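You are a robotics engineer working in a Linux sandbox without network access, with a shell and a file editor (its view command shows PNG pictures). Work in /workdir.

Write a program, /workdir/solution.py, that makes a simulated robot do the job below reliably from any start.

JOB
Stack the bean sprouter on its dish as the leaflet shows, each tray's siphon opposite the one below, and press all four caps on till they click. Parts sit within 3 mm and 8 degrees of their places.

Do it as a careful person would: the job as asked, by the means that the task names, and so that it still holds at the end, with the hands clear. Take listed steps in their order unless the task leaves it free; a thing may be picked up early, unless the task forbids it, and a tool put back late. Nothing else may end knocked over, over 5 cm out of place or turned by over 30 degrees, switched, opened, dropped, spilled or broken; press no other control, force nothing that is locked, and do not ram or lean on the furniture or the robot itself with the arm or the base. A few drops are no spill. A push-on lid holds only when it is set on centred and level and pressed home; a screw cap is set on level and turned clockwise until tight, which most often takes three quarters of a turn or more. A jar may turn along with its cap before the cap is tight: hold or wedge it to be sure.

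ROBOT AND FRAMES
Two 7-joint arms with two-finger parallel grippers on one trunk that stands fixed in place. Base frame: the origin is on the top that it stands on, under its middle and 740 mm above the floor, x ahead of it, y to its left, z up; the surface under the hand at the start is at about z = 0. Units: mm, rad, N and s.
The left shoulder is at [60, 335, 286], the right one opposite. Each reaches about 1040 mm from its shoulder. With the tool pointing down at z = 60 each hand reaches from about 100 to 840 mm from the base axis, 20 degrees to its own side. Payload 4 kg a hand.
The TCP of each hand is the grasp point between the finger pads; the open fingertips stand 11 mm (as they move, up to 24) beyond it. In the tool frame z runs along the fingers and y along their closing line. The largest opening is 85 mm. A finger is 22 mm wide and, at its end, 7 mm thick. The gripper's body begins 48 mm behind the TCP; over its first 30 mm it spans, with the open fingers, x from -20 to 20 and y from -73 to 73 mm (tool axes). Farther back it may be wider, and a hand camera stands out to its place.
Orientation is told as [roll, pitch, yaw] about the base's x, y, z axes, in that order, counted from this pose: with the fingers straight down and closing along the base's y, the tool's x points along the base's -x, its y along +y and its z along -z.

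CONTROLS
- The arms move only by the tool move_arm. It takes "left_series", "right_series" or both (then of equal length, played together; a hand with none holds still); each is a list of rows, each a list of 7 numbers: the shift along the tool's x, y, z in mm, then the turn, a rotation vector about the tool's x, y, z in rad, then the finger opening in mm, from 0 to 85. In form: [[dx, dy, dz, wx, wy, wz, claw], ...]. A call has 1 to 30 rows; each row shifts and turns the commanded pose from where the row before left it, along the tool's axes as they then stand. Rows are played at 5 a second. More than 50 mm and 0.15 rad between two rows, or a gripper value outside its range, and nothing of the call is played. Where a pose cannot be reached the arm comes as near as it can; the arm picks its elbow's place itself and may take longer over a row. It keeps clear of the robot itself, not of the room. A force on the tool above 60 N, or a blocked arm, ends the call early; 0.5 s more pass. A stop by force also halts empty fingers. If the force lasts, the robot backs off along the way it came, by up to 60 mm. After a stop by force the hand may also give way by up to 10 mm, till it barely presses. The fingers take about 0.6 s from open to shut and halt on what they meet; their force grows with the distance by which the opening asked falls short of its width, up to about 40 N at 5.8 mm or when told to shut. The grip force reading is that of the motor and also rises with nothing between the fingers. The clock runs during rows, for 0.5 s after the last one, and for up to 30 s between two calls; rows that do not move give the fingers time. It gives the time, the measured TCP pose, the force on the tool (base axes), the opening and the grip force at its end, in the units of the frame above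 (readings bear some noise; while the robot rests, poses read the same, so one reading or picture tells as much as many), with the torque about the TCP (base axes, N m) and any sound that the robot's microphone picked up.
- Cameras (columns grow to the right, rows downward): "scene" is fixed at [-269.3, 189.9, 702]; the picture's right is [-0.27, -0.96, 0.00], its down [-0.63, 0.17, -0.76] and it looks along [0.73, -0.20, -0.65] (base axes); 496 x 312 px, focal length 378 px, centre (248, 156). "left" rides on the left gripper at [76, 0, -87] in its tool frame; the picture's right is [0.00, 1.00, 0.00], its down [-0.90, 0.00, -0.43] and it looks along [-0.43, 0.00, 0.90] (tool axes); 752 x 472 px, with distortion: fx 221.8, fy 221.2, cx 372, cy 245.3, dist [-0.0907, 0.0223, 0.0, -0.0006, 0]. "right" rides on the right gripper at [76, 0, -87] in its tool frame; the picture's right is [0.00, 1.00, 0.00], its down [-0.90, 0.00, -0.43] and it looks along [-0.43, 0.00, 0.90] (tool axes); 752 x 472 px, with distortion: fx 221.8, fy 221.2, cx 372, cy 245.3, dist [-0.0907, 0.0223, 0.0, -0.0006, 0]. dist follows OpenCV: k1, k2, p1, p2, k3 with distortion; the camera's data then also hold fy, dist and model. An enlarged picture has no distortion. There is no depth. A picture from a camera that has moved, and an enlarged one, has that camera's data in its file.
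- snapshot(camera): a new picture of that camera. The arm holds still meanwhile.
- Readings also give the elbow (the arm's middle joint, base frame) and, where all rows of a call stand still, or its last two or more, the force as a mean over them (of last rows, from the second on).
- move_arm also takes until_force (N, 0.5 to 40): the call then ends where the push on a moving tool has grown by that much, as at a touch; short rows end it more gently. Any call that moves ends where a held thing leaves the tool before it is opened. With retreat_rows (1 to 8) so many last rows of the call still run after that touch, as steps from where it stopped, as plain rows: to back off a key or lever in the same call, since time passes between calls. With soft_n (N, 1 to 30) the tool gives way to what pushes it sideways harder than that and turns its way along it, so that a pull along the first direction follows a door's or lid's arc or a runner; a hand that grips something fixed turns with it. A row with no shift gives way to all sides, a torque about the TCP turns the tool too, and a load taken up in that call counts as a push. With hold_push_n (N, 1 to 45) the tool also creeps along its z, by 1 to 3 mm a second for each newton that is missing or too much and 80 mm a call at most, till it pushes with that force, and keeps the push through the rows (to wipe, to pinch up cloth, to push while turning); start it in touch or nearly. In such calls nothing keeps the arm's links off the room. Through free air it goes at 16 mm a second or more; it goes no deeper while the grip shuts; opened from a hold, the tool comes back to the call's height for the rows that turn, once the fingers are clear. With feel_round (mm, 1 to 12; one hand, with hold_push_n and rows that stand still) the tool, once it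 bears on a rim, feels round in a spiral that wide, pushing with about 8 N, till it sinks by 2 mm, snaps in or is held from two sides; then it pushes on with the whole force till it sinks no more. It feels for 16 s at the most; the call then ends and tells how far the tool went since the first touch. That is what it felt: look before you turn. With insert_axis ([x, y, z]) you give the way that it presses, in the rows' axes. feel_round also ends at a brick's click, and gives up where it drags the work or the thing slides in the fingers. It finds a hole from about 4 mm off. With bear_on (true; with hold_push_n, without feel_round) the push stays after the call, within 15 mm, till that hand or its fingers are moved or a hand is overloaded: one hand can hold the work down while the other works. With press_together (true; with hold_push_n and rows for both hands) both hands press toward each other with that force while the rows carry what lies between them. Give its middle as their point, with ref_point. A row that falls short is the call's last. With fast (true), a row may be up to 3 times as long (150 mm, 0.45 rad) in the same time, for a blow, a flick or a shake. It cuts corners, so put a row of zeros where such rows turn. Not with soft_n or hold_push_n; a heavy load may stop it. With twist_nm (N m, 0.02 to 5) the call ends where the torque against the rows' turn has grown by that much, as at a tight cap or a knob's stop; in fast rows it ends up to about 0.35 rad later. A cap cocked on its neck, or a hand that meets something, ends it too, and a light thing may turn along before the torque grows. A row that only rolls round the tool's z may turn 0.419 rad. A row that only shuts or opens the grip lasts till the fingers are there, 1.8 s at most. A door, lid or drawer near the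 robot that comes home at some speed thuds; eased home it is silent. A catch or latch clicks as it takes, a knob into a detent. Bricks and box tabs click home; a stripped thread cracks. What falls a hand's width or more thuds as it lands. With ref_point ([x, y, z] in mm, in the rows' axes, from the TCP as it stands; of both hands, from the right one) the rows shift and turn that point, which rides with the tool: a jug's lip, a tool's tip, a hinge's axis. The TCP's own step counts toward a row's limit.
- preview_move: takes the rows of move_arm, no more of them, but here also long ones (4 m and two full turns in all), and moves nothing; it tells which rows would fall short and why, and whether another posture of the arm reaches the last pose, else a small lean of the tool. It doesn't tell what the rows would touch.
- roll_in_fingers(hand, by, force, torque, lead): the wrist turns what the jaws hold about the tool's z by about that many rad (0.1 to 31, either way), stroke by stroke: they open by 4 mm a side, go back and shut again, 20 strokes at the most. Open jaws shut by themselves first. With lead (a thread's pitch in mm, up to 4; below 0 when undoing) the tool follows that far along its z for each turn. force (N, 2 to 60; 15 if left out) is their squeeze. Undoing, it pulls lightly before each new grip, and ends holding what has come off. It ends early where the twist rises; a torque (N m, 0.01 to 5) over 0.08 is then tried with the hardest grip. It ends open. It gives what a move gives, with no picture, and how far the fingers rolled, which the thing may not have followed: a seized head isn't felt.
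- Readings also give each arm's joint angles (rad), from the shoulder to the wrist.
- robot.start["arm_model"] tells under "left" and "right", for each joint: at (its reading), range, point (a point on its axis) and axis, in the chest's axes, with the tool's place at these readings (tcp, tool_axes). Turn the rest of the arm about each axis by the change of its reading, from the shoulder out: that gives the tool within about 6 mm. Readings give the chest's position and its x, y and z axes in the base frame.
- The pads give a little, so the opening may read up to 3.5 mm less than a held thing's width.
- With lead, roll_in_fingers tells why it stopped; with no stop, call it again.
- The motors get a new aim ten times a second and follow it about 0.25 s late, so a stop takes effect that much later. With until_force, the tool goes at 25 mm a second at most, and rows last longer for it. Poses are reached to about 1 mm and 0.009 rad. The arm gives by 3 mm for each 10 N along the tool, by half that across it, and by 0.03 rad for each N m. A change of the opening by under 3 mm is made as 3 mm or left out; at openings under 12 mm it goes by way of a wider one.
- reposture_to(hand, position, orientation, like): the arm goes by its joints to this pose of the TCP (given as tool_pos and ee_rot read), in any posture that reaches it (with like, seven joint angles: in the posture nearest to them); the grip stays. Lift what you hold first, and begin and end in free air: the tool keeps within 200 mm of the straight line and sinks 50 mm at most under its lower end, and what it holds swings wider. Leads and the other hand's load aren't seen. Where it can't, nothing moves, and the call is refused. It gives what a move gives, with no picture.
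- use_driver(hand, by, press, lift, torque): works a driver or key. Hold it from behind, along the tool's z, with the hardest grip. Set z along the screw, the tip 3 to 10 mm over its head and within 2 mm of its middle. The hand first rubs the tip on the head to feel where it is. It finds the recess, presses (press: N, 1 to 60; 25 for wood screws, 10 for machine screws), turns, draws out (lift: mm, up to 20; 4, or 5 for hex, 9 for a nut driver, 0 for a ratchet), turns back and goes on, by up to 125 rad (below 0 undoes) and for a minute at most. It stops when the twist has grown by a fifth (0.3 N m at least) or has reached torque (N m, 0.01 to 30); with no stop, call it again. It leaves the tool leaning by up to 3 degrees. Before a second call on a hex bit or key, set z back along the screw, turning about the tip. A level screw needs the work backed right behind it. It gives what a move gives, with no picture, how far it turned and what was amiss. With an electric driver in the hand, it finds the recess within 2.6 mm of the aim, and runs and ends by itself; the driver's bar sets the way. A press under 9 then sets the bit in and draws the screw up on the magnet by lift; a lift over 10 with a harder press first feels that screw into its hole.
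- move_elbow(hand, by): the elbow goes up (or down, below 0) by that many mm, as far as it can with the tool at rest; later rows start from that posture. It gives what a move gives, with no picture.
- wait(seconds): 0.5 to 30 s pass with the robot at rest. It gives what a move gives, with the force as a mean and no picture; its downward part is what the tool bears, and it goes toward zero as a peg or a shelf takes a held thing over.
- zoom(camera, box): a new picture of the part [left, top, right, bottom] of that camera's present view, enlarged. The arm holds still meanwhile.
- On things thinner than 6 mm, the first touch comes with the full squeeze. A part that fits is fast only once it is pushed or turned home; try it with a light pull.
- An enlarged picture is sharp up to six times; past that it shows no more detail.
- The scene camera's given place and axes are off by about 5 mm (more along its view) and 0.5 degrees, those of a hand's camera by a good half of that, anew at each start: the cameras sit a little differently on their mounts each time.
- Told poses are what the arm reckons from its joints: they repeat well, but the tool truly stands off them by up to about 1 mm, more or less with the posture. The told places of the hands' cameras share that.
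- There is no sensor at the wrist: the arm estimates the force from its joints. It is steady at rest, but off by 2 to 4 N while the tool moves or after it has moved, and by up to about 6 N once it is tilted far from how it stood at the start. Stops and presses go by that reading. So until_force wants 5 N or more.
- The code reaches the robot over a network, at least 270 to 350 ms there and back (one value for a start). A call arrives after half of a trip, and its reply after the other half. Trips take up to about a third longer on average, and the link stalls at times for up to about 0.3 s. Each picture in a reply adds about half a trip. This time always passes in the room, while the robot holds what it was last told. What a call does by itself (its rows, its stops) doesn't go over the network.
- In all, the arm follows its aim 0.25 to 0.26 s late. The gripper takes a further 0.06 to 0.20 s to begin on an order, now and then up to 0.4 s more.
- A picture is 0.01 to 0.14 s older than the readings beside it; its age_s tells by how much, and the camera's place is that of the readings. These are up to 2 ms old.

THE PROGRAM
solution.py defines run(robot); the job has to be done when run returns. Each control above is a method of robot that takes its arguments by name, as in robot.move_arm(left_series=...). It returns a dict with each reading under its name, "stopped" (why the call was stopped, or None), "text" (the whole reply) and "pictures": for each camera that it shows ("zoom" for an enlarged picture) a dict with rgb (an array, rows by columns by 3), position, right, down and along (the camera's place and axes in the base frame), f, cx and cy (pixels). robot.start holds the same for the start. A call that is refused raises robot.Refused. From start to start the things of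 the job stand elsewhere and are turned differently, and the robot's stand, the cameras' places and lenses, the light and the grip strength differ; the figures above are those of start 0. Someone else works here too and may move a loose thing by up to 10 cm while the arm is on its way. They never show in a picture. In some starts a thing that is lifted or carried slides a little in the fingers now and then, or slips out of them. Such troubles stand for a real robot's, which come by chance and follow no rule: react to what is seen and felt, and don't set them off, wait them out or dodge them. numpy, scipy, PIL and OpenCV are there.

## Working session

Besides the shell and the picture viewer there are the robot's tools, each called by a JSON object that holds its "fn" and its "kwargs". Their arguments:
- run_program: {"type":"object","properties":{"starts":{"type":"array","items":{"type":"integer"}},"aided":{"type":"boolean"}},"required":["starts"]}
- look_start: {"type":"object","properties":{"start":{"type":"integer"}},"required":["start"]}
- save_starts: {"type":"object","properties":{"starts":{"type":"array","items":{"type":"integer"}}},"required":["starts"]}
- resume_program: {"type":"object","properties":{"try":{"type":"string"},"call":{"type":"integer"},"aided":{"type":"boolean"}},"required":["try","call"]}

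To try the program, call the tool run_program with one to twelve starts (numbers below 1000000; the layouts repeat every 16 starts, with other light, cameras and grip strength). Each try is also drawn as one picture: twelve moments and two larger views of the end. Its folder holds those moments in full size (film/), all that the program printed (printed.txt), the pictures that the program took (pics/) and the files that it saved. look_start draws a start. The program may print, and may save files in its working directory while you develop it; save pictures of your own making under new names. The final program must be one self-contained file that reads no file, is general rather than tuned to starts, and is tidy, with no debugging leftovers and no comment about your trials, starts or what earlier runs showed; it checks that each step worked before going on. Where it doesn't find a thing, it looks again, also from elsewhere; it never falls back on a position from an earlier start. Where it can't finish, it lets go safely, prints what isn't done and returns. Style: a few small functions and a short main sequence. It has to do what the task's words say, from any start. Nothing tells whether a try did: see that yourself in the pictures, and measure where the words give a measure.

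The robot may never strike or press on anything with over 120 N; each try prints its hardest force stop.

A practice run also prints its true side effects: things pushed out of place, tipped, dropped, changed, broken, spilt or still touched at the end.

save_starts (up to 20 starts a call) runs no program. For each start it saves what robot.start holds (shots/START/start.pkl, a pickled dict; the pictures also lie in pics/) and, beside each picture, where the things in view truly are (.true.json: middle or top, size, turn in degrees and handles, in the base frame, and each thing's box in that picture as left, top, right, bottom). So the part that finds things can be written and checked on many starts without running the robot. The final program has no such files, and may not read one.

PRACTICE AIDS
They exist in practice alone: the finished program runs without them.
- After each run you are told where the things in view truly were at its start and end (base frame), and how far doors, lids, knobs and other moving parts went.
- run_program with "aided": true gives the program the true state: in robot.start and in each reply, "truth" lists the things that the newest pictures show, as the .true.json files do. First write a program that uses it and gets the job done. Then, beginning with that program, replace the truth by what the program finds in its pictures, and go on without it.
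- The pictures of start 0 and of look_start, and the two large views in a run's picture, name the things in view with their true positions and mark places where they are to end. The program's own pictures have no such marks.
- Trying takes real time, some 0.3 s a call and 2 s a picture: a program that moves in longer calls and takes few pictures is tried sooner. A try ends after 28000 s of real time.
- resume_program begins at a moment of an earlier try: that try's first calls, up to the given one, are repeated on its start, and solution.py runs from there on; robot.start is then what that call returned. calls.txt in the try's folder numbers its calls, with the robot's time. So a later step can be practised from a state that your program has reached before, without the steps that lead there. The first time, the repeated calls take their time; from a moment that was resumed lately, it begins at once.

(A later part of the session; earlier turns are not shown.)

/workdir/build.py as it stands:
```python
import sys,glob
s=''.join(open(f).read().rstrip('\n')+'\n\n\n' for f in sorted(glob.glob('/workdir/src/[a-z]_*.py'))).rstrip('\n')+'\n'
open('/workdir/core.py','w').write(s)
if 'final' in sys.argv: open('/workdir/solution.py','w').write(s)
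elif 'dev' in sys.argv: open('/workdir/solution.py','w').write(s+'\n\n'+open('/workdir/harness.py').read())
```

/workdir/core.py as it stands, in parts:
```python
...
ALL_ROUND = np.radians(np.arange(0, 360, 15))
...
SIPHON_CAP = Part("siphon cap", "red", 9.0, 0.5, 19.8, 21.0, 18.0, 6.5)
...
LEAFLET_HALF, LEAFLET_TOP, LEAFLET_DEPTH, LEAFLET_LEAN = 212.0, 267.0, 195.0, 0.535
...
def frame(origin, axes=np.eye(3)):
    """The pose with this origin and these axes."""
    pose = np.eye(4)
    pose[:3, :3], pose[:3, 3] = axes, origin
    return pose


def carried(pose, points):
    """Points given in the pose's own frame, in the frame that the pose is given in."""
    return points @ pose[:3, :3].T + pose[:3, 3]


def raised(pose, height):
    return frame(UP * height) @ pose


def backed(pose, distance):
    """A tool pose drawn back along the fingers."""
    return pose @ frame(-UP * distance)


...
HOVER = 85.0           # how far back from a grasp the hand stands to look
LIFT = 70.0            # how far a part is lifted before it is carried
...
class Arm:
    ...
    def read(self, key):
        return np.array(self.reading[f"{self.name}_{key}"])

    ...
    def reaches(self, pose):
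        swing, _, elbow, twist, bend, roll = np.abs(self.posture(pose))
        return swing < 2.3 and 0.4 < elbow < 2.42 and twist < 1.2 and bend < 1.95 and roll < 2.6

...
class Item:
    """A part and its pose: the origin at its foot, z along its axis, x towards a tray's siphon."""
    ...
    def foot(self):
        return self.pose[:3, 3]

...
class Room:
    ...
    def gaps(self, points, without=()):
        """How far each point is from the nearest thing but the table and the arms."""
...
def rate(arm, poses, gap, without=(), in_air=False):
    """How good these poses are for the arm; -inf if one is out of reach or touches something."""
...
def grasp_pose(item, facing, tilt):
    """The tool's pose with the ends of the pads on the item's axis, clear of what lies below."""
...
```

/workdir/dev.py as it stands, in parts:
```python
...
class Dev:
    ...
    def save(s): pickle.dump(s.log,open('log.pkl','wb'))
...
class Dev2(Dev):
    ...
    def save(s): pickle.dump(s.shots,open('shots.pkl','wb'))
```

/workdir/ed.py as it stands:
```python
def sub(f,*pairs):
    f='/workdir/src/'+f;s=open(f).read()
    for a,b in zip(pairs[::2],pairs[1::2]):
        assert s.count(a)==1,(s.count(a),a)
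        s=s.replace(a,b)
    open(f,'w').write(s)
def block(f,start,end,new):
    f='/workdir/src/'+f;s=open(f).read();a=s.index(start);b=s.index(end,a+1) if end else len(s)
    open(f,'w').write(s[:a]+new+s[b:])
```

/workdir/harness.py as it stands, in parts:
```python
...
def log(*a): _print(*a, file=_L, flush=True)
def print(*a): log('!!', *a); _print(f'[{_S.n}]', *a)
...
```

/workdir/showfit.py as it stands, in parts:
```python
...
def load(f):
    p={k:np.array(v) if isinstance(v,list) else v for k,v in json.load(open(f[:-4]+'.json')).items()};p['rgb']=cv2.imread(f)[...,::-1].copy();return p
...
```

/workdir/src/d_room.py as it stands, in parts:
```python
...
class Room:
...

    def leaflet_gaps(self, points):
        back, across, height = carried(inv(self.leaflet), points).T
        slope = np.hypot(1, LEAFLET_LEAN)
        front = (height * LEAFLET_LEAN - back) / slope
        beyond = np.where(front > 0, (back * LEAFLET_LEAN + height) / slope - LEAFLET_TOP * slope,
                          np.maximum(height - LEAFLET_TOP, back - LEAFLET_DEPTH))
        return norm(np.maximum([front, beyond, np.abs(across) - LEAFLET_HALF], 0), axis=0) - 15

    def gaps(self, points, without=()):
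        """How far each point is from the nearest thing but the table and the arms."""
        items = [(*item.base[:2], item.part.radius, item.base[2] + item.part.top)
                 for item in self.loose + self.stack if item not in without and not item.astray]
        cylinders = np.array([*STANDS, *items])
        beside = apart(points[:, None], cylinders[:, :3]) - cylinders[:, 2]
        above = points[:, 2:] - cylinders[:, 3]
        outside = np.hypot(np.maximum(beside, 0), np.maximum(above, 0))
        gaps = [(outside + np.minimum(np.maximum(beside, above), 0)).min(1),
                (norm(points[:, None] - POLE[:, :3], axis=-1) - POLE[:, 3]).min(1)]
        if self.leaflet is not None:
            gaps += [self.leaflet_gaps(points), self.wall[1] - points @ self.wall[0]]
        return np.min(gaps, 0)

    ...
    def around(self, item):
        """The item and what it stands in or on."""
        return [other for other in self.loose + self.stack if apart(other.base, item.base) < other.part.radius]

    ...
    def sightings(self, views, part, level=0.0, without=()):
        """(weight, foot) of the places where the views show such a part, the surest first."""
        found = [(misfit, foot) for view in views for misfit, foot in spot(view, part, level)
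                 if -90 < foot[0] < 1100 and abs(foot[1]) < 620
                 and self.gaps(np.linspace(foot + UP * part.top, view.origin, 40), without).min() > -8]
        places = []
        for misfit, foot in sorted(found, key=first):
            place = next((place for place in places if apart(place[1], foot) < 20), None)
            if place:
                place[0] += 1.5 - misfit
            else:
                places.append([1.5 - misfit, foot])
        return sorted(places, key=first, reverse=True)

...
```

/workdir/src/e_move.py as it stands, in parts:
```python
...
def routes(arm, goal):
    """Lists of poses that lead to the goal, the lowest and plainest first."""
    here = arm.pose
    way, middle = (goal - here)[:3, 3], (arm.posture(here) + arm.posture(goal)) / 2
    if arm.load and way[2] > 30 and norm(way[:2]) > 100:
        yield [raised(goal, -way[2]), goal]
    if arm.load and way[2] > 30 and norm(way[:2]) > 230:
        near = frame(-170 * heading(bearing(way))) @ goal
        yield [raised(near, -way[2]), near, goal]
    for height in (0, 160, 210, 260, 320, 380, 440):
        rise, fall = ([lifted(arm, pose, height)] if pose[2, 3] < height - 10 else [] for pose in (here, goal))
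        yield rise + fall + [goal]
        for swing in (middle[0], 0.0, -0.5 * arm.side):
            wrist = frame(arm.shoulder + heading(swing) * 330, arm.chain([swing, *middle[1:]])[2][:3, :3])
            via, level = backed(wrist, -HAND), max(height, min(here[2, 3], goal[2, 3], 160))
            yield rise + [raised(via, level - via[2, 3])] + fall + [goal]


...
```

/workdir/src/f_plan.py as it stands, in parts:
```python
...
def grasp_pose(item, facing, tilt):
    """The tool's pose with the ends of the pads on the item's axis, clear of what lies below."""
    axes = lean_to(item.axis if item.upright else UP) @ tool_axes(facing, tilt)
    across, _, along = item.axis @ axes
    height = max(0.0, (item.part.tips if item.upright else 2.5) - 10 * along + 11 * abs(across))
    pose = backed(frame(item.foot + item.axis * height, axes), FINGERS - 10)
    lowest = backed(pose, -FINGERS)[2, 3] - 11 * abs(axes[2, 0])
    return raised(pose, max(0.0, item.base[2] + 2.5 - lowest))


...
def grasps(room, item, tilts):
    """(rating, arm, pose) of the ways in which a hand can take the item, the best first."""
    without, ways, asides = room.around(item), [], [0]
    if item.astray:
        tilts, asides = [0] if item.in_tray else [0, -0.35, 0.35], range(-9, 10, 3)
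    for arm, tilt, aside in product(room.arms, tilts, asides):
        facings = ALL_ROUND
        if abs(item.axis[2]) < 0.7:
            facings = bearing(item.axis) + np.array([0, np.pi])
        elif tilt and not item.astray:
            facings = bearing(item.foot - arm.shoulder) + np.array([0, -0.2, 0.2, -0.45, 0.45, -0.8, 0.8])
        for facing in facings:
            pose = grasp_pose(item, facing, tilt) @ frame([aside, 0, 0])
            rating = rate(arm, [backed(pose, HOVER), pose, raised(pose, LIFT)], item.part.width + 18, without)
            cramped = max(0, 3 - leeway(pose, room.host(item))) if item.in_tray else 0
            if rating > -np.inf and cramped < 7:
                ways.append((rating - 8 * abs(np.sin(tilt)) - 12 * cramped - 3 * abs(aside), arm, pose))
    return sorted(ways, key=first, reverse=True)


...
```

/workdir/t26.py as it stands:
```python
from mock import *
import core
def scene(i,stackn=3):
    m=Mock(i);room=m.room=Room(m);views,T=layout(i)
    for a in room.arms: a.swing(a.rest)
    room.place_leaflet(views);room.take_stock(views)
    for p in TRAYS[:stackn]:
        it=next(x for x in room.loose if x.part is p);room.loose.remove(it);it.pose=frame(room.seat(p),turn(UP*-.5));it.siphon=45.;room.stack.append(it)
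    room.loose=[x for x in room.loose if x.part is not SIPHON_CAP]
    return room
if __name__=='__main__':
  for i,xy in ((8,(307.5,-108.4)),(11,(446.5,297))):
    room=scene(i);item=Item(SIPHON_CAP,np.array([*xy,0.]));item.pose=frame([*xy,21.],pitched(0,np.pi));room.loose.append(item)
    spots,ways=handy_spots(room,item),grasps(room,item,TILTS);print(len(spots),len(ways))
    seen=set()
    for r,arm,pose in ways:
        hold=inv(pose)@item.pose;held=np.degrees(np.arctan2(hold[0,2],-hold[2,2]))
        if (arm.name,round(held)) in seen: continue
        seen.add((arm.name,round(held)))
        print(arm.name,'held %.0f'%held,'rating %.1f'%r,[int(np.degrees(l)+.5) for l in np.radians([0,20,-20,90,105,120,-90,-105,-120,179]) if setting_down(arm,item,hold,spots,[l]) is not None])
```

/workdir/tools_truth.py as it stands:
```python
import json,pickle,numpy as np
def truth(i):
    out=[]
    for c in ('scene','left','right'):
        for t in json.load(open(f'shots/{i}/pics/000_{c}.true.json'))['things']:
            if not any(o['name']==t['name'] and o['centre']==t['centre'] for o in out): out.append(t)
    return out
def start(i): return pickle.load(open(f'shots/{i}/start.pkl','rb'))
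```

View /tmp/a.png

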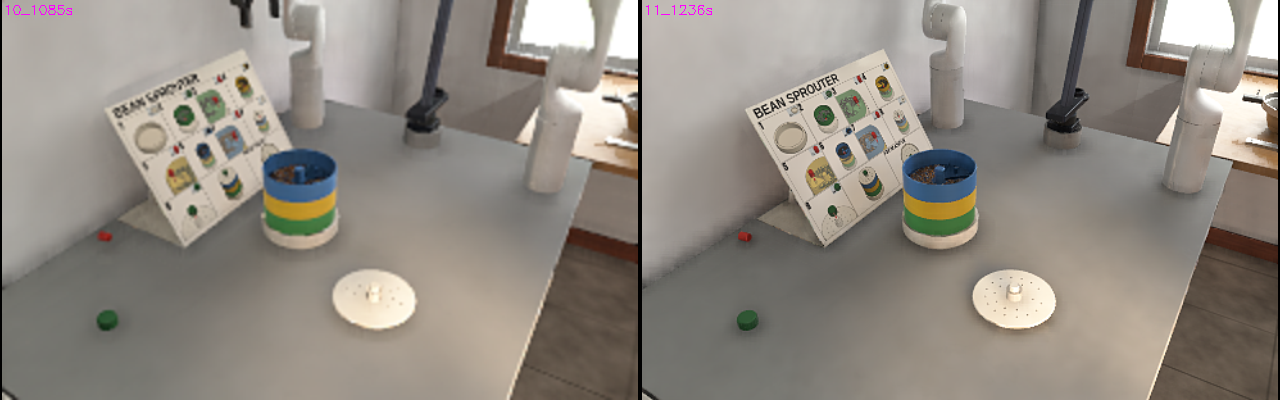

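```bash
cd /workdir; cat > t34.py <<'EOF'
from mock import *
from t26 import scene
def ok(room,xy,tilts,asides,part=SIPHON_CAP):
    item=Item(part,np.array([*xy,0.]))
    for tilt in tilts:
      for arm in room.arms:
        for aside,facing in product(asides,ALL_ROUND):
            pose=grasp_pose(item,facing,tilt)@frame([aside,0,0])
            if arm.reaches(pose) and rate(arm,[backed(pose,HOVER),pose,raised(pose,LIFT)],36,[item])>-np.inf: return True
for i in map(int,sys.argv[1:]):
    room=scene(i);room.loose=[];print('layout',i,room.wall,room.leaflet[:2,3].round(),room.stack[0].foot.round())
    for y in range(560,-561,-40):
        s=''
        for x in range(-20,1060,30):
            g=room.gaps(np.array([[x,y,9.]]))[0]
            s+='#' if g<5 else '.' if ok(room,(x,y),[0,-.35,.35],[0,9,-9]) else 'o' if ok(room,(x,y),[-.6,.6,.85,1.08],[0]) else 'X'
        print('%5d'%y,s,flush=True)
EOF
(OMP_NUM_THREADS=1 timeout 550 python3 t34.py 0 > m1.txt 2>&1 &  OMP_NUM_THREADS=1 timeout 550 python3 t34.py 8 > m2.txt 2>&1; wait); paste m1.txt m2.txt
```

```text
layout 0 (array([-0., -1.,  0.]), np.float64(424.9999999999999)) [ 480. -230.] [511. -62.   0.]	layout 8 (array([1., 0., 0.]), np.float64(785.0)) [590.  30.] [421.  65.   0.]
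  560 ..............................oooooo	  560 ...........................#########
  520 ..............................oooooo	  520 ...........................#########
  480 ..ooo.........................oooooX	  480 ..ooo......................#########
  440 oooooo.........................ooooX	  440 oooooo.....................#########
  400 oXXXXo.........................ooooX	  400 oXXXXo.....................#########
  360 X####..........................ooooX	  360 X####......................#########
  320 .####..........................ooooo	  320 .####......................#########
  280 ..##X..........................ooooX	  280 ..##X.....................X#########
  240 ...............................ooooX	  240 ....................################
  200 ...............................ooooX	  200 ....................################
  160 ..............................oooooX	  160 ....................################
  120 ..............................oooooo	  120 .............####...################
   80 ..............................oooooX	   80 ............######XX################
   40 ##...........................ooooooX	   40 ##...........#####.X################
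    0 ###.............####.........ooooXoX	    0 ###..........####...################
  -40 ##..............#####........ooooooX	  -40 ##..................################
  -80 ...............######.........oooooX	  -80 ....................################
 -120 ................####..........oooooo	 -120 ....................################
 -160 .................XX...........oooooX	 -160 ....................################
 -200 .................XXX...........ooooX	 -200 .....................###############
 -240 .........################......ooooX	 -240 ..........................X#########
 -280 ..##X....################X.....ooooX	 -280 ..##X......................#########
 -320 .####X.oX################XX....ooooX	 -320 .####......................#########
 -360 X####XXXX################XXX..ooooXX	 -360 X####......................#########
 -400 XXXXXXXXX################XXX.XXXXXXX	 -400 oXXXXo.....................#########
 -440 ####################################	 -440 oooooo.....................#########
 -480 ####################################	 -480 ..ooo......................#########
 -520 ####################################	 -520 ...........................#########
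 -560 ####################################	 -560 ...........................#########
```

```bash
cd /workdir; python3 - <<'EOF'
import glob,json,numpy as np
from PIL import Image
import cv2
ims=[]
for j in sorted(glob.glob('runs/035_start64/pics/*.json')):
    d=json.load(open(j));p=d['position']
    if 'zoom' not in j and p[0]>680 and p[1]<0: print(j,np.round(p))
EOF
python3 - <<'EOF'
from PIL import Image
import glob
fs=[sorted(glob.glob(f'/workdir/runs/{r}/film/*.png'))[0] for r in ('035_start64','035_start65','035_start66','034_start58','034_start60','034_start62')]
W=Image.new('RGB',(1920,800))
for i,f in enumerate(fs): W.paste(Image.open(f).resize((640,400)),(640*(i%3),400*(i//3)))
W.save('/tmp/a.png')
EOF
```

```text
runs/035_start64/pics/240_right.json [ 781. -132.  232.]
runs/035_start64/pics/277_right.json [871. -81. 210.]
runs/035_start64/pics/304_right.json [ 815. -129.  216.]
```

View /tmp/a.png

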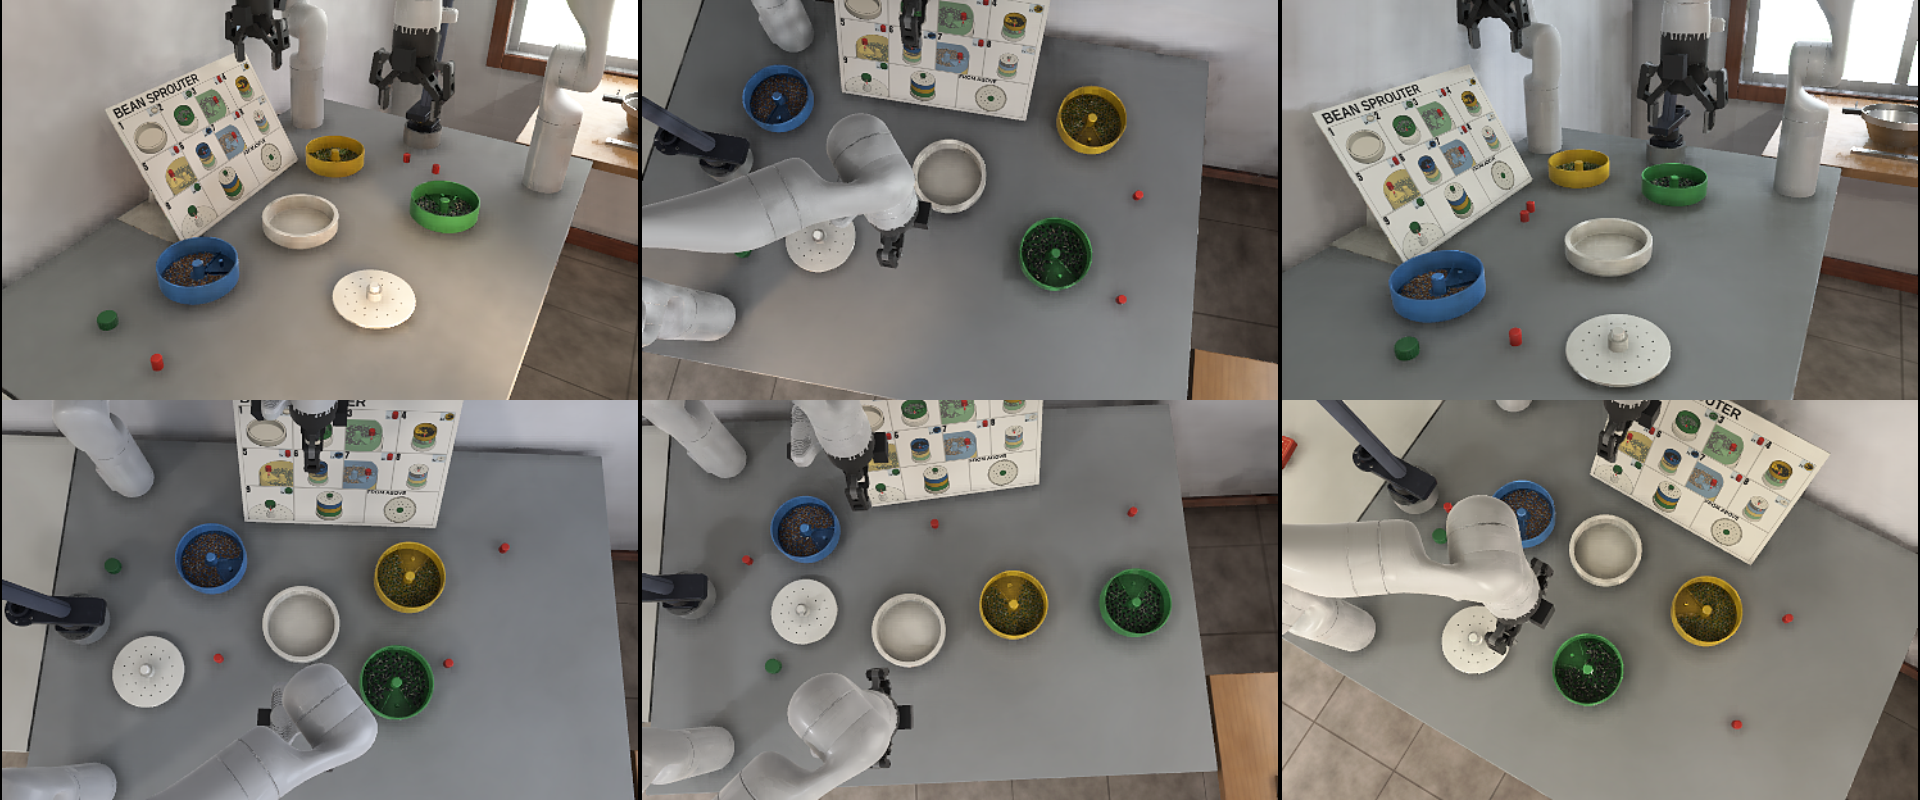

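```bash
cd /workdir; cat > /tmp/e.py <<'EOF'
from ed import *
block('d_room.py','    def leaflet_gaps(','    def gaps(','''    def leaflet_gaps(self, points):
        """How far each point is from the leaflet's board and from the room for a prop behind its middle."""
        back, across, height = carried(inv(self.leaflet), points).T
        slope = np.hypot(1, LEAFLET_LEAN)
        front = (height * LEAFLET_LEAN - back) / slope
        beyond = (back * LEAFLET_LEAN + height) / slope - LEAFLET_TOP * slope
        board = [np.abs(front), beyond, np.abs(across) - LEAFLET_HALF]
        prop = [front, np.maximum(height - LEAFLET_TOP, back - LEAFLET_DEPTH), np.abs(across) - LEAFLET_HALF / 2]
        return norm(np.maximum([board, prop], 0), axis=1).min(0) - 15

''')
sub('d_room.py','view.origin, 40), without)','view.origin, 120), without)')
sub('f_plan.py','''    without, ways, asides = room.around(item), [], [0]
    if item.astray:
        tilts, asides = [0] if item.in_tray else [0, -0.35, 0.35], range(-9, 10, 3)
    for arm, tilt, aside in product(room.arms, tilts, asides):
''','''    without, ways, asides = room.around(item), [], [0]
    if item.astray:
        tilts, asides = ([0], range(-9, 10, 3)) if item.in_tray else (tilts, [0, -4, 4, -8, 8])
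    for arm, tilt, aside in product(room.arms, tilts, asides):
''','''    height = max(0.0, (item.part.tips if item.upright else 2.5) - 10 * along + 11 * abs(across))
''','''    tips = item.part.tips if item.in_tray or item.upright and not item.astray else 2.5
    height = max(0.0, tips - 10 * along + 11 * abs(across))
''')
sub('e_move.py','for height in (0, 160,','for height in (0, 125, 160,')
EOF
PYTHONPATH=. python3 /tmp/e.py; python3 build.py dev
cat > t35.py <<'EOF'
import glob,re,numpy as np
# per placement: in-hand siphon angle, hand turn, final angle
for f in sorted(glob.glob('runs/03[035]*/log.txt')):
    L=open(f).read().split('\n');i=0;prev=None
    for i,l in enumerate(L):
        if not l.startswith('> stack_on'): continue
        seg=[]
        for m in L[i+1:i+45]:
            if m.startswith(('> approach','!!')): break
            seg.append(m)
        lo=[k for k,m in enumerate(seg) if m.startswith('> lower')]
        if not lo or 'fit lid' in '\n'.join(seg): continue
        lo=lo[0];ang=lambda m:float(re.findall(r'float64\((\S+?)\)',m)[0]) if 'float64' in m else np.nan
        yaw=lambda m:np.degrees(float(re.search(r'\] \[([^]]*)\] j35',m).group(1).split()[2]))
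        mv=[m for m in seg if ' j35 ' in m];k=max(j for j,m in enumerate(seg[:lo]) if ' j35 ' in m)
        take=[m for m in L[i-3:i] if ' j35 ' in m][-1];hov=ang([m for m in L[:i] if 'find_siphon' in m][-1])
        w=lambda a:(a+180)%360-180
        prior=hov+yaw(seg[k])-yaw(take);inh=ang(seg[lo-1]);fin=ang([m for m in seg if 'find_siphon' in m][-1]);dy=yaw(mv[-1])-yaw(seg[k])
        used=prior if np.isnan(inh) else inh;e=w(fin-used-dy)
        gaps=[re.search(r' g (\S+)',m).group(1) for m in [take]+mv if float(re.search(r' g (\S+)',m).group(1))<25]
        if abs(e)>1.3 or abs(w(inh-prior))>1.5: print(f[5:-8],re.search(r'fit (\w+)',seg[lo-2]).group(1),'inhand-prior %.1f'%w(inh-prior),'final-used %.1f'%e,[m.strip() for m in seg if 'short' in m],*gaps)
        elif np.isnan(inh): print('  (none, fine)',end='')
EOF
python3 t35.py
```

```text
  (none, fine)  (none, fine)  (none, fine)  (none, fine)030_start14 green inhand-prior nan final-used -2.9 ['short by 0.5'] 19.7 19.7 19.7 19.7 19.7 19.7
  (none, fine)  (none, fine)  (none, fine)  (none, fine)033_start49 yellow inhand-prior 3.9 final-used 0.1 ['short by 2.7'] 19.6 19.6 19.6 19.6 19.6 19.6
033_start49 blue inhand-prior nan final-used 1.9 ['short by 0.6'] 19.6 19.6 19.6 19.6 19.6 19.6 19.6
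033_start50 yellow inhand-prior 6.4 final-used -0.7 ['short by -0.7'] 19.9 19.5 19.5 19.5 19.5 19.5 19.5 19.5
  (none, fine)  (none, fine)  (none, fine)033_start53 green inhand-prior 4.0 final-used 0.5 ['short by 2.6'] 20.0 20.0 20.0 20.0 20.0 20.0 20.0
033_start53 blue inhand-prior -2.9 final-used -0.1 ['short by -0.2'] 20.0 20.0 19.7 19.7 19.7 19.7
033_start54 green inhand-prior -2.6 final-used 0.2 ['short by 0.3'] 19.8 19.8 19.8 19.8 19.8 19.8 19.8
  (none, fine)033_start54 blue inhand-prior -0.4 final-used 4.8 ['short by 0.9'] 20.1 20.1 20.1 20.1 20.1 19.8
  (none, fine)  (none, fine)035_start65 green inhand-prior 4.1 final-used -0.3 ['short by 0.3'] 20.1 20.1 20.1 20.1 20.1 20.1 20.1
035_start65 blue inhand-prior nan final-used 2.6 ['short by 0.6'] 19.5 19.5 19.5 19.5 19.5 19.5 19.5
035_start66 yellow inhand-prior -7.6 final-used 7.3 ['short by 0.2'] 20.0 20.0 20.0 20.0 20.0 20.0 20.0 20.0
  (none, fine)  (none, fine)  (none, fine)035_start67 blue inhand-prior -3.1 final-used -0.8 ['short by 0.4'] 19.7 19.7 19.7 19.7 19.7 19.7 19.7
035_start68 green inhand-prior -5.1 final-used 0.5 ['short by 1.3'] 19.9 19.9 19.9 19.5 19.5 19.5 19.5
035_start68 blue inhand-prior 0.7 final-used -3.5 ['short by 4.3'] 19.9 19.9 19.9 19.9 19.9 19.9 19.9
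  (none, fine)  (none, fine)035_start70 green inhand-prior -3.2 final-used 1.0 ['short by 0.4'] 19.5 19.5 19.5 19.5 19.5 19.5 19.5
035_start70 yellow inhand-prior nan final-used 5.7 ['short by 0.2'] 19.9 19.9 19.9 19.9 19.5 19.5 19.5 19.5 19.5
  (none, fine)  (none, fine)
```

```bash
cd /workdir && ls && wc -l src/*.py && diff -r keep/src_v7 src
```

```text
build.py
core.py
core_v3.py
core_v5.py
dev.py
devbase.py
ed.py
harness.py
keep
kin.py
leaf.py
lg.py
m1.txt
m2.txt
mkres.py
mock.py
mont.py
offl.py
pic.py
pics
probe1.py
probe2.py
probe3.py
probe4.py
probe5.py
probe6.py
runs
shots
showfit.py
solution.py
src
start0
surv.py
t1.py
t10.py
t11.py
t12.py
t13.py
t14.py
t15.py
t16.py
t17.py
t18.py
t19.py
t2.py
t20.py
t21.py
t22.py
t23.py
t24.py
t25.py
t26.py
t27.py
t28.py
t29.py
t3.py
t30.py
t31.py
t32.py
t33.py
t34.py
t35.py
t4.py
t5.py
t6.py
t7.py
t8.py
t9.py
tools_truth.py
vis.py
x007.pkl
  122 src/a_head.py
  270 src/b_vision.py
  155 src/c_arm.py
  202 src/d_room.py
  186 src/e_move.py
  111 src/f_plan.py
  232 src/g_job.py
 1278 total
diff -r keep/src_v7/d_room.py src/d_room.py
92a93
>         """How far each point is from the leaflet's board and from the room for a prop behind its middle."""
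96,98c97,100
<         beyond = np.where(front > 0, (back * LEAFLET_LEAN + height) / slope - LEAFLET_TOP * slope,
<                           np.maximum(height - LEAFLET_TOP, back - LEAFLET_DEPTH))
<         return norm(np.maximum([front, beyond, np.abs(across) - LEAFLET_HALF], 0), axis=0) - 15
---
>         beyond = (back * LEAFLET_LEAN + height) / slope - LEAFLET_TOP * slope
>         board = [np.abs(front), beyond, np.abs(across) - LEAFLET_HALF]
>         prop = [front, np.maximum(height - LEAFLET_TOP, back - LEAFLET_DEPTH), np.abs(across) - LEAFLET_HALF / 2]
>         return norm(np.maximum([board, prop], 0), axis=1).min(0) - 15
130c132
<                  and self.gaps(np.linspace(foot + UP * part.top, view.origin, 40), without).min() > -8]
---
>                  and self.gaps(np.linspace(foot + UP * part.top, view.origin, 120), without).min() > -8]
diff -r keep/src_v7/e_move.py src/e_move.py
44c44
<     for height in (0, 160, 210, 260, 320, 380, 440):
---
>     for height in (0, 125, 160, 210, 260, 320, 380, 440):
diff -r keep/src_v7/f_plan.py src/f_plan.py
12c12,13
<     height = max(0.0, (item.part.tips if item.upright else 2.5) - 10 * along + 11 * abs(across))
---
>     tips = item.part.tips if item.in_tray or item.upright and not item.astray else 2.5
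>     height = max(0.0, tips - 10 * along + 11 * abs(across))
29c30
<         tilts, asides = [0] if item.in_tray else [0, -0.35, 0.35], range(-9, 10, 3)
---
>         tilts, asides = ([0], range(-9, 10, 3)) if item.in_tray else (tilts, [0, -4, 4, -8, 8])
```

```bash
cd /workdir && cat src/a_head.py src/b_vision.py
```

```text
"""Assemble the bean sprouter: dish, three trays with siphon caps, lid and vent cap.

The hands' cameras find the parts by their outlines. Each part is measured from close by, taken by the
hand that can seat it (a far or toppled one is first set down handier), measured again in the fingers
and put on the stack. A step that goes wrong is tried anew after a fresh look over the table.

Lengths are in mm and angles in rad, in the robot's base frame unless told otherwise.
A pose is a 4 x 4 matrix.
"""
from collections import namedtuple
from itertools import product
from operator import itemgetter

import cv2
import numpy as np
from numpy.linalg import inv, norm
from scipy.ndimage import gaussian_filter1d
from scipy.optimize import least_squares
from scipy.spatial.transform import Rotation

first = itemgetter(0)
UP = np.array([0.0, 0.0, 1.0])
ALL_ROUND = np.radians(np.arange(0, 360, 15))
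AROUND = np.c_[np.cos(ALL_ROUND), np.sin(ALL_ROUND), 0 * ALL_ROUND]

# A part's outline is a cylinder of `radius` from `low` to `high` above its foot; `top` is its
# whole height. The fingers close on `width`, with their tips `tips` above its foot.
Part = namedtuple("Part", "name colour radius low high top width tips")
DISH = Part("dish", "white", 79.0, 4.5, 35.7, 36.0, None, None)
GREEN, YELLOW, BLUE = TRAYS = [Part(f"{colour} tray", colour, 73.0, 6.6, 44.8, 45.0, 20.0, 22.0)
                               for colour in ("green", "yellow", "blue")]
LID = Part("lid", "white", 73.0, 7.0, 10.3, 38.0, 28.0, 14.0)
SIPHON_CAP = Part("siphon cap", "red", 9.0, 0.5, 19.8, 21.0, 18.0, 6.5)
VENT_CAP = Part("vent cap", "green", 15.8, 0.5, 16.7, 18.0, 32.0, 4.5)
CAPS = [SIPHON_CAP, VENT_CAP]
LEAFLET_ORDER = [GREEN, SIPHON_CAP, YELLOW, SIPHON_CAP, BLUE, SIPHON_CAP, LID, VENT_CAP]

SKIRT = 6.9            # how deep a tray or the lid nests in the part below
TRAY_FLOOR = 10.7      # where a siphon cap's foot ends up, above the tray's foot
SIPHON_OUT = 45.0      # the siphon's distance from the tray's axis
SIPHON_TOP = 24.0      # the height of the edge of its head
LID_SHOULDER = 28.0    # where the vent cap's foot ends up, above the lid's foot

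# The leaflet leans back from its front edge; its coloured drawings, as (across, height).
LEAFLET_HALF, LEAFLET_TOP, LEAFLET_DEPTH, LEAFLET_LEAN = 212.0, 267.0, 195.0, 0.535
LEAFLET_SPOTS = {
    "green": [(-50, 200), (45, 178), (15, 172), (-155, 42), (-27, 15), (126, 37), (-114, 74)],
    "yellow": [(150, 205), (-150, 92), (-120, 128), (-27, 27)],
    "blue": [(-50, 128), (52, 95), (25, 138), (-27, 42)],
    "red": [(50, 198), (50, 121), (-152, 121), (90, 231), (90, 154), (-112, 154)],
    "white": [(u, z) for u in (-190, -88, 112, 192) for z in (25, 105, 185)] + [(45, 30), (90, 255)],
}


class Trouble(Exception):
    """A step did not work out as it should."""


def best_of(rated):
    """Of (rating, thing) pairs, the thing that is rated highest; None if all are rated -inf."""
    rating, thing = max(rated, key=first, default=(-np.inf, None))
    return thing if rating > -np.inf else None


# ---------------------------------------------------------------- geometry

def turn(vector):
    """The rotation matrix of a rotation vector."""
    return cv2.Rodrigues(np.asarray(vector, float))[0]


def heading(angle):
    """Level unit vectors at these angles."""
    return np.stack([np.cos(angle), np.sin(angle), np.zeros_like(angle)], -1)


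def bearing(vector):
    """The angle of a vector, seen from above."""
    return np.arctan2(vector[1], vector[0])


def wrap(angle):
    return (angle + np.pi) % (2 * np.pi) - np.pi


def apart(a, b):
    """Level distance."""
    return norm((a - b)[..., :2], axis=-1)


def pitched(swing, pitch):
    """Axes turned about z and then about their own y."""
    return turn(UP * swing) @ turn([0, pitch, 0])


def lean_to(axis):
    """The shortest turn that takes the vertical to `axis`."""
    normal = np.cross(UP, axis)
    return turn(normal / (norm(normal) + 1e-12) * np.arccos(np.clip(axis[2], -1, 1)))


def frame(origin, axes=np.eye(3)):
    """The pose with this origin and these axes."""
    pose = np.eye(4)
    pose[:3, :3], pose[:3, 3] = axes, origin
    return pose


def carried(pose, points):
    """Points given in the pose's own frame, in the frame that the pose is given in."""
    return points @ pose[:3, :3].T + pose[:3, 3]


def raised(pose, height):
    return frame(UP * height) @ pose


def backed(pose, distance):
    """A tool pose drawn back along the fingers."""
    return pose @ frame(-UP * distance)


# ---------------------------------------------------------------- seeing

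class View:
    """A picture with its camera; `mount` corrects the camera's told place and axes."""

    def __init__(self, picture, mount=np.zeros(6)):
        self.picture = picture
        told = np.array([picture["right"], picture["down"], picture["along"]], float)
        self.origin = picture["position"] + mount[:3] @ told
        self.axes = turn(mount[3:] / 100) @ told
        self.focal = np.array([picture["f"], picture.get("fy", picture["f"])])
        self.centre = np.array([picture["cx"], picture["cy"]])
        self.dist = picture.get("dist", np.zeros(5))
        self.size = np.array(picture["rgb"].shape[1::-1])
        self.brightness = picture["rgb"].max(2).astype(np.float32)

    def distort(self, xy):
        k1, k2, p1, p2, k3 = self.dist
        r2 = (xy ** 2).sum(-1, keepdims=True)
        return xy * (1 + r2 * (k1 + r2 * (k2 + r2 * k3)) + 2 * (xy @ [p2, p1])[..., None]) + r2 * [p2, p1]

    def project(self, points):
        local = (points - self.origin) @ self.axes.T
        xy = np.clip(local[..., :2] / np.maximum(local[..., 2:], 1e-3), -4, 4)
        return self.distort(xy) * self.focal + self.centre

    def rays(self, pixels):
        seen = xy = (pixels - self.centre) / self.focal
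        for _ in range(12 if np.any(self.dist) else 0):
            xy = xy + 0.7 * (seen - self.distort(xy))
        return xy @ self.axes[:2] + self.axes[2]

    def sample(self, image, points):
        """The image's values at a 2-d array of points; nan outside of the picture."""
        pixels = self.project(points).astype(np.float32)
        return cv2.remap(image, pixels[..., 0], pixels[..., 1], cv2.INTER_LINEAR, borderValue=np.nan)

    def amount(self, colour):
        """How much of that colour each pixel holds, from 0 to 255."""
        r, g, b = cv2.split(self.picture["rgb"].astype(np.float32))
        return np.maximum(0, {"red": r - np.maximum(g, b), "green": g - np.maximum(r, b),
                              "blue": np.minimum(b - r, 2 * (b - g)), "yellow": np.minimum(r, g) - b,
                              "white": np.minimum(np.minimum(r, g), b)}[colour])

    def purity(self, colour):
        """The same from 0 to 1, and for a true colour whatever the light."""
        return self.amount(colour) / (255 if colour == "white" else self.brightness + 15)


def meet(origin, rays, point, normal=UP):
    """Where the rays meet the plane through `point`."""
    return origin + rays * (((point - origin) @ normal) / (rays @ normal))[:, None]


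def outlines(view, colour):
    """The rays round each patch of that colour, at several thresholds."""
    purity = view.purity(colour)
    levels = {"white": np.arange(0.34, 0.97, 0.04), "red": (0.3, 0.4, 0.5)}.get(colour, (0.14, 0.22, 0.3))
    for level in levels:
        contours, tree = cv2.findContours((purity > level).astype(np.uint8), cv2.RETR_CCOMP,
                                          cv2.CHAIN_APPROX_NONE)
        for index, contour in enumerate(contours):
            if tree[0, index, 3] < 0 and len(contour) >= (60 if colour == "white" else 8):
                rays = view.rays(cv2.convexHull(contour)[:, 0].astype(float))
                if rays[:, 2].max() < -0.3:
                    yield rays


def overhang(view, rays, part, middle, axis):
    """How far an outline stands out, all round, beyond that of the part with this middle and axis."""
    half = axis * (part.high - part.low) / 2
    ring = middle - view.origin + part.radius * AROUND @ lean_to(axis).T
    seen, due = (meet(view.origin, each, middle) @ AROUND.T for each in (rays, np.r_[ring - half, ring + half]))
    return seen.max(0) - due.max(0)


def match(view, rays, part, level, axis):
    """How badly an outline fits the part if it rests at that level with that axis; and its base."""
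    middle = UP * (level + ((part.low + part.high) / 2 if axis[2] else part.radius))
    middle = middle + (meet(view.origin, rays, middle) @ AROUND.T).max(0) @ AROUND * 2 / len(AROUND)
    excess, design = overhang(view, rays, part, middle, axis), AROUND + UP
    x, y, swell = circle = excess @ design / (design ** 2).sum(0)
    pixel = norm(middle - view.origin) / view.focal[0]
    error = np.hypot(np.std(design @ circle - excess) * 2, swell + 0.4 * pixel)
    return error / (1.3 + 0.5 * pixel + 0.025 * part.radius), np.array([middle[0] + x, middle[1] + y, level])


def spot(view, part, level=0.0):
    """(misfit, base) of all that has the part's outline, if it rests at that level."""
    found = []
    for rays in outlines(view, part.colour):
        found.append(match(view, rays, part, level, UP))
        for axis in AROUND[:12] if part in CAPS and 0.8 < found[-1][0] < 3 else []:
            misfit, base = match(view, rays, part, level, axis)
            found.append((misfit + 0.4, base))
    found = sorted((entry for entry in found if entry[0] < 1.5), key=first)
    return [entry for index, entry in enumerate(found)
            if all(apart(entry[1], other) > part.radius for _, other in found[:index])]


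def spot_askew(views, part):
    """(weight, foot, axis) of a tray or lid that may lie on other things, fitted to all views at once."""
    seen = [[(view, rays) for rays in outlines(view, part.colour)] for view in views]
    seen, stem = [each for each in seen if each], (part.low + part.high) / 2

    def axis(x):
        return turn([x[3] / 100, x[4] / 100, 0]) @ UP

    def errors(x, view, rays):
        return overhang(view, rays, part, x[:3], axis(x)) + 0.4 * norm(x[:3] - view.origin) / view.focal[0]

    for each in seen:
        guesses = [match(*outline, part, level, UP) for outline in each for level in (20, 80, 140)]
        x = np.r_[min(guesses, key=first)[1] + UP * stem, 0, 0]
        for limit in (14, 10, 5, 2.5, 1.5):
            nearest = [min(((norm(errors(x, *outline)) / 12, outline) for outline in each), key=first)
                       for each in seen]
            chosen = [(misfit, outline) for misfit, outline in nearest if misfit < limit]
            if not chosen:
                break
            x = least_squares(lambda x: np.concatenate([errors(x, *outline) for _, outline in chosen]), x,
                              loss="cauchy", f_scale=limit, max_nfev=20).x
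        if len(chosen) > 1 and axis(x)[2] > 0.7:
            yield sum(1.5 - misfit for misfit, _ in chosen), x[:3] - axis(x) * stem, axis(x)


def trace(view, image, part, foot, axis, reach):
    """Pixels of the part's true edge near its expected outline, and their heights on the part."""
    outward = heading(np.linspace(0, 2 * np.pi, 120, endpoint=False)) @ lean_to(axis).T
    facing = outward @ (view.origin - foot) > part.radius
    heights = np.where(facing, part.low, part.high)
    radii = part.radius + np.linspace(-reach, reach, 61)
    points = (foot + heights[:, None] * axis)[:, None] + outward[:, None] * radii[None, :, None]
    fall = np.nan_to_num(-gaussian_filter1d(view.sample(image, points), 10.5 / reach, order=1) * 30 / reach)
    rows, peak = np.arange(120), fall[:, 1:-1].argmax(1) + 1
    before, best, after = (fall[rows, peak + k] for k in (-1, 0, 1))
    offset = np.clip((before - after) / (2 * (before - 2 * best + after) - 1e-9), -1, 1) * reach / 30
    sharp = (best > max(4, 0.25 * np.percentile(best, 75))) & (best >= np.maximum(before, after))
    return view.project(points[rows, peak] + outward * offset[:, None])[sharp], heights[sharp]


def edge_errors(view, part, foot, axis, pixels, heights):
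    """How far the traced edge lies outside of the part's outline."""
    rays = view.rays(pixels)
    centres = foot + heights[:, None] * axis
    return norm(meet(view.origin, rays, centres, axis) - centres, axis=1) - part.radius


def fit(view, part, foot, axis=UP, rise=0.01, lean=0.0001, reach=7.0):
    """The part's foot and axis from its edge, and the share of the outline that bears them out.

    `rise` and `lean` tell by about how much its height and its axis may differ from those given.
    """
    image, axes = view.amount(part.colour), lean_to(axis)

    def pose(x):
        tilted = axes @ turn([x[3] / 100, x[4] / 100, 0]) @ UP
        return foot + axes @ x[:3] + (axis - tilted) * part.high, tilted

    weights = 0.2 / np.array([20, 20, rise, lean * 100, lean * 100])
    x, errors = np.zeros(5), np.zeros(0)
    for span in (reach, reach / 2, 2.0, 1.5):
        edge = trace(view, image, part, *pose(x), span)
        if len(edge[0]) < 20:
            return foot, axis, 0.0

        def residuals(x):
            errors = edge_errors(view, part, *pose(x), *edge)
            scale = span / 7
            return np.r_[scale * np.sign(errors) * np.sqrt(np.log1p((errors / scale) ** 2)), weights * x]

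        x = least_squares(residuals, x).x
        errors = edge_errors(view, part, *pose(x), *edge)
    return *pose(x), (np.abs(errors) < 0.5).sum() / 120


def fit_mount(pictures, part, foot):
    """The camera's mount and the part's foot from several pictures of its rim, and the error left."""
    edges = []
    for picture in pictures:
        view = View(picture)
        seen = fit(view, part, foot, rise=4.0, lean=0.02, reach=12.0)[:2]
        pixels, heights = trace(view, view.amount(part.colour), part, *seen, 1.5)
        edges.append((pixels[heights == part.high], heights[heights == part.high]))
    if len(edges) < 4 or min(len(heights) for _, heights in edges) < 25:
        return np.zeros(6), foot, np.inf

    def errors(x):
        return [edge_errors(View(picture, x[:6]), part, foot + [*x[6:], 0], UP, *edge)
                for picture, edge in zip(pictures, edges)]

    x = least_squares(lambda x: np.concatenate([*errors(x), 0.05 * x[:6]]), np.zeros(8),
                      loss="soft_l1", f_scale=0.2).x
    return x[:6], foot + [*x[6:], 0], max(np.median(np.abs(each)) for each in errors(x))


def find_siphon(view, tray, foot, axis):
    """The head of the tray's siphon, a bright disc amid a floor without beans; None if not seen."""
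    images, axes = np.log([view.amount(tray.colour) + 10, view.brightness + 10]), lean_to(axis)
    ring = heading(np.linspace(0, 2 * np.pi, 48, endpoint=False)) @ axes.T

    def scores(places):
        centres = foot + (places[:, None] + SIPHON_TOP * UP) @ axes.T
        inside, outside, floor = (np.array([view.sample(image, centres + radius * ring) for image in images])
                                  for radius in (3.4, 4.5, 11.0))
        disc = np.sqrt(np.clip(inside - outside, 0, 0.5)).mean((0, 2)) * (inside[0].min(1) > np.log(16))
        return np.nan_to_num(disc), np.nan_to_num(np.abs(np.diff(floor[0])).mean(1), nan=1.0)

    places = SIPHON_OUT * heading(np.radians(np.arange(0, 360, 0.5)))
    disc, beans = scores(places)
    best = np.argmax(disc - 3 * beans)
    if disc[best] - 3 * beans[best] < 0.17:
        return None
    near = places[best] + np.mgrid[-1.5:1.6:0.1, -1.5:1.6:0.1, :1].reshape(3, -1).T
    weights = np.exp(60 * scores(near)[0].astype(float))
    return foot + axes @ (weights @ near / weights.sum() + SIPHON_TOP * UP)


def find_cap(view, cap, base, expected):
    """The pose of a cap that stands, lies or is upside down near `base`; None if it is not seen.

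    The dark hole tells its open end. Where the view leaves doubt, its axis is taken as `expected`.
    """
    axis, (found, _, share) = UP, fit(view, cap, base)
    if share < 0.7 or abs(expected[2]) < 0.7:
        ways = [(*match(view, rays, cap, base[2], axis), axis) for rays in outlines(view, cap.colour)
                for axis in [UP, *heading(np.radians(np.arange(0, 180, 3)))]]
        best = best_of((0.3 * abs(way[2] @ expected) - way[0], way) for way in ways if apart(way[1], base) < 25)
        if best is None or best[0] > 4:
            return None
        _, found, axis = best
    middle = found + UP * (cap.top / 2 if axis[2] else cap.radius)
    facing = axis @ (view.origin - middle) / norm(view.origin - middle)
    axis = axis * np.sign(facing)
    rings = np.multiply.outer([0.1, 0.25, 0.4, 0.75], cap.radius * AROUND @ lean_to(axis).T)
    *hole, face = view.sample(view.brightness, middle + axis * cap.top / 2 + rings)
    if np.percentile(hole, 15) < 0.75 * np.median(face) if abs(facing) > 0.35 else axis @ expected < 0:
        axis = -axis
    return frame(middle - axis * cap.top / 2, pitched(bearing(axis), np.arccos(axis[2])))


def find_leaflet(views):
    """The middle of the leaflet's front edge, the way it leans back, and how well it matched."""
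    cell = 10.0
    grid = np.stack(np.meshgrid(np.arange(-100, 1200, cell), np.arange(-750, 750, cell), [0.0],
                                indexing="ij"), -1)[:, :, 0]
    layers = []
    for colour, spots in LEAFLET_SPOTS.items():
        dull, full = (0.45, 0.75) if colour == "white" else (0.08, 0.25)
        images = [np.where(view.brightness < 60, np.nan,
                           np.clip((view.purity(colour) - dull) / (full - dull), 0, 1)).astype(np.float32)
                  for view in views]
        for across, height in spots:
            seen = np.array([view.sample(image, grid + UP * height) for view, image in zip(views, images)])
            layer = np.nansum(seen, 0) / (np.isfinite(seen).sum(0) + 0.5)
            layers.append((across, height, np.pad(layer * (0.4 if colour == "white" else 1), 30)))
    best = (0.0, None, None)
    for angle in np.radians(np.arange(0, 360, 2.0)):
        score = np.zeros(grid.shape[:2])
        for across, height, layer in layers:
            place = heading(angle) * height * LEAFLET_LEAN + heading(angle - np.pi / 2) * across
            i, j = np.round(place[:2] / cell).astype(int) + 30
            score += layer[i:i + score.shape[0], j:j + score.shape[1]]
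        if score.max() > best[0]:
            best = score.max(), grid[np.unravel_index(score.argmax(), score.shape)], angle
    return best[1], best[2], best[0] / len(layers)
```

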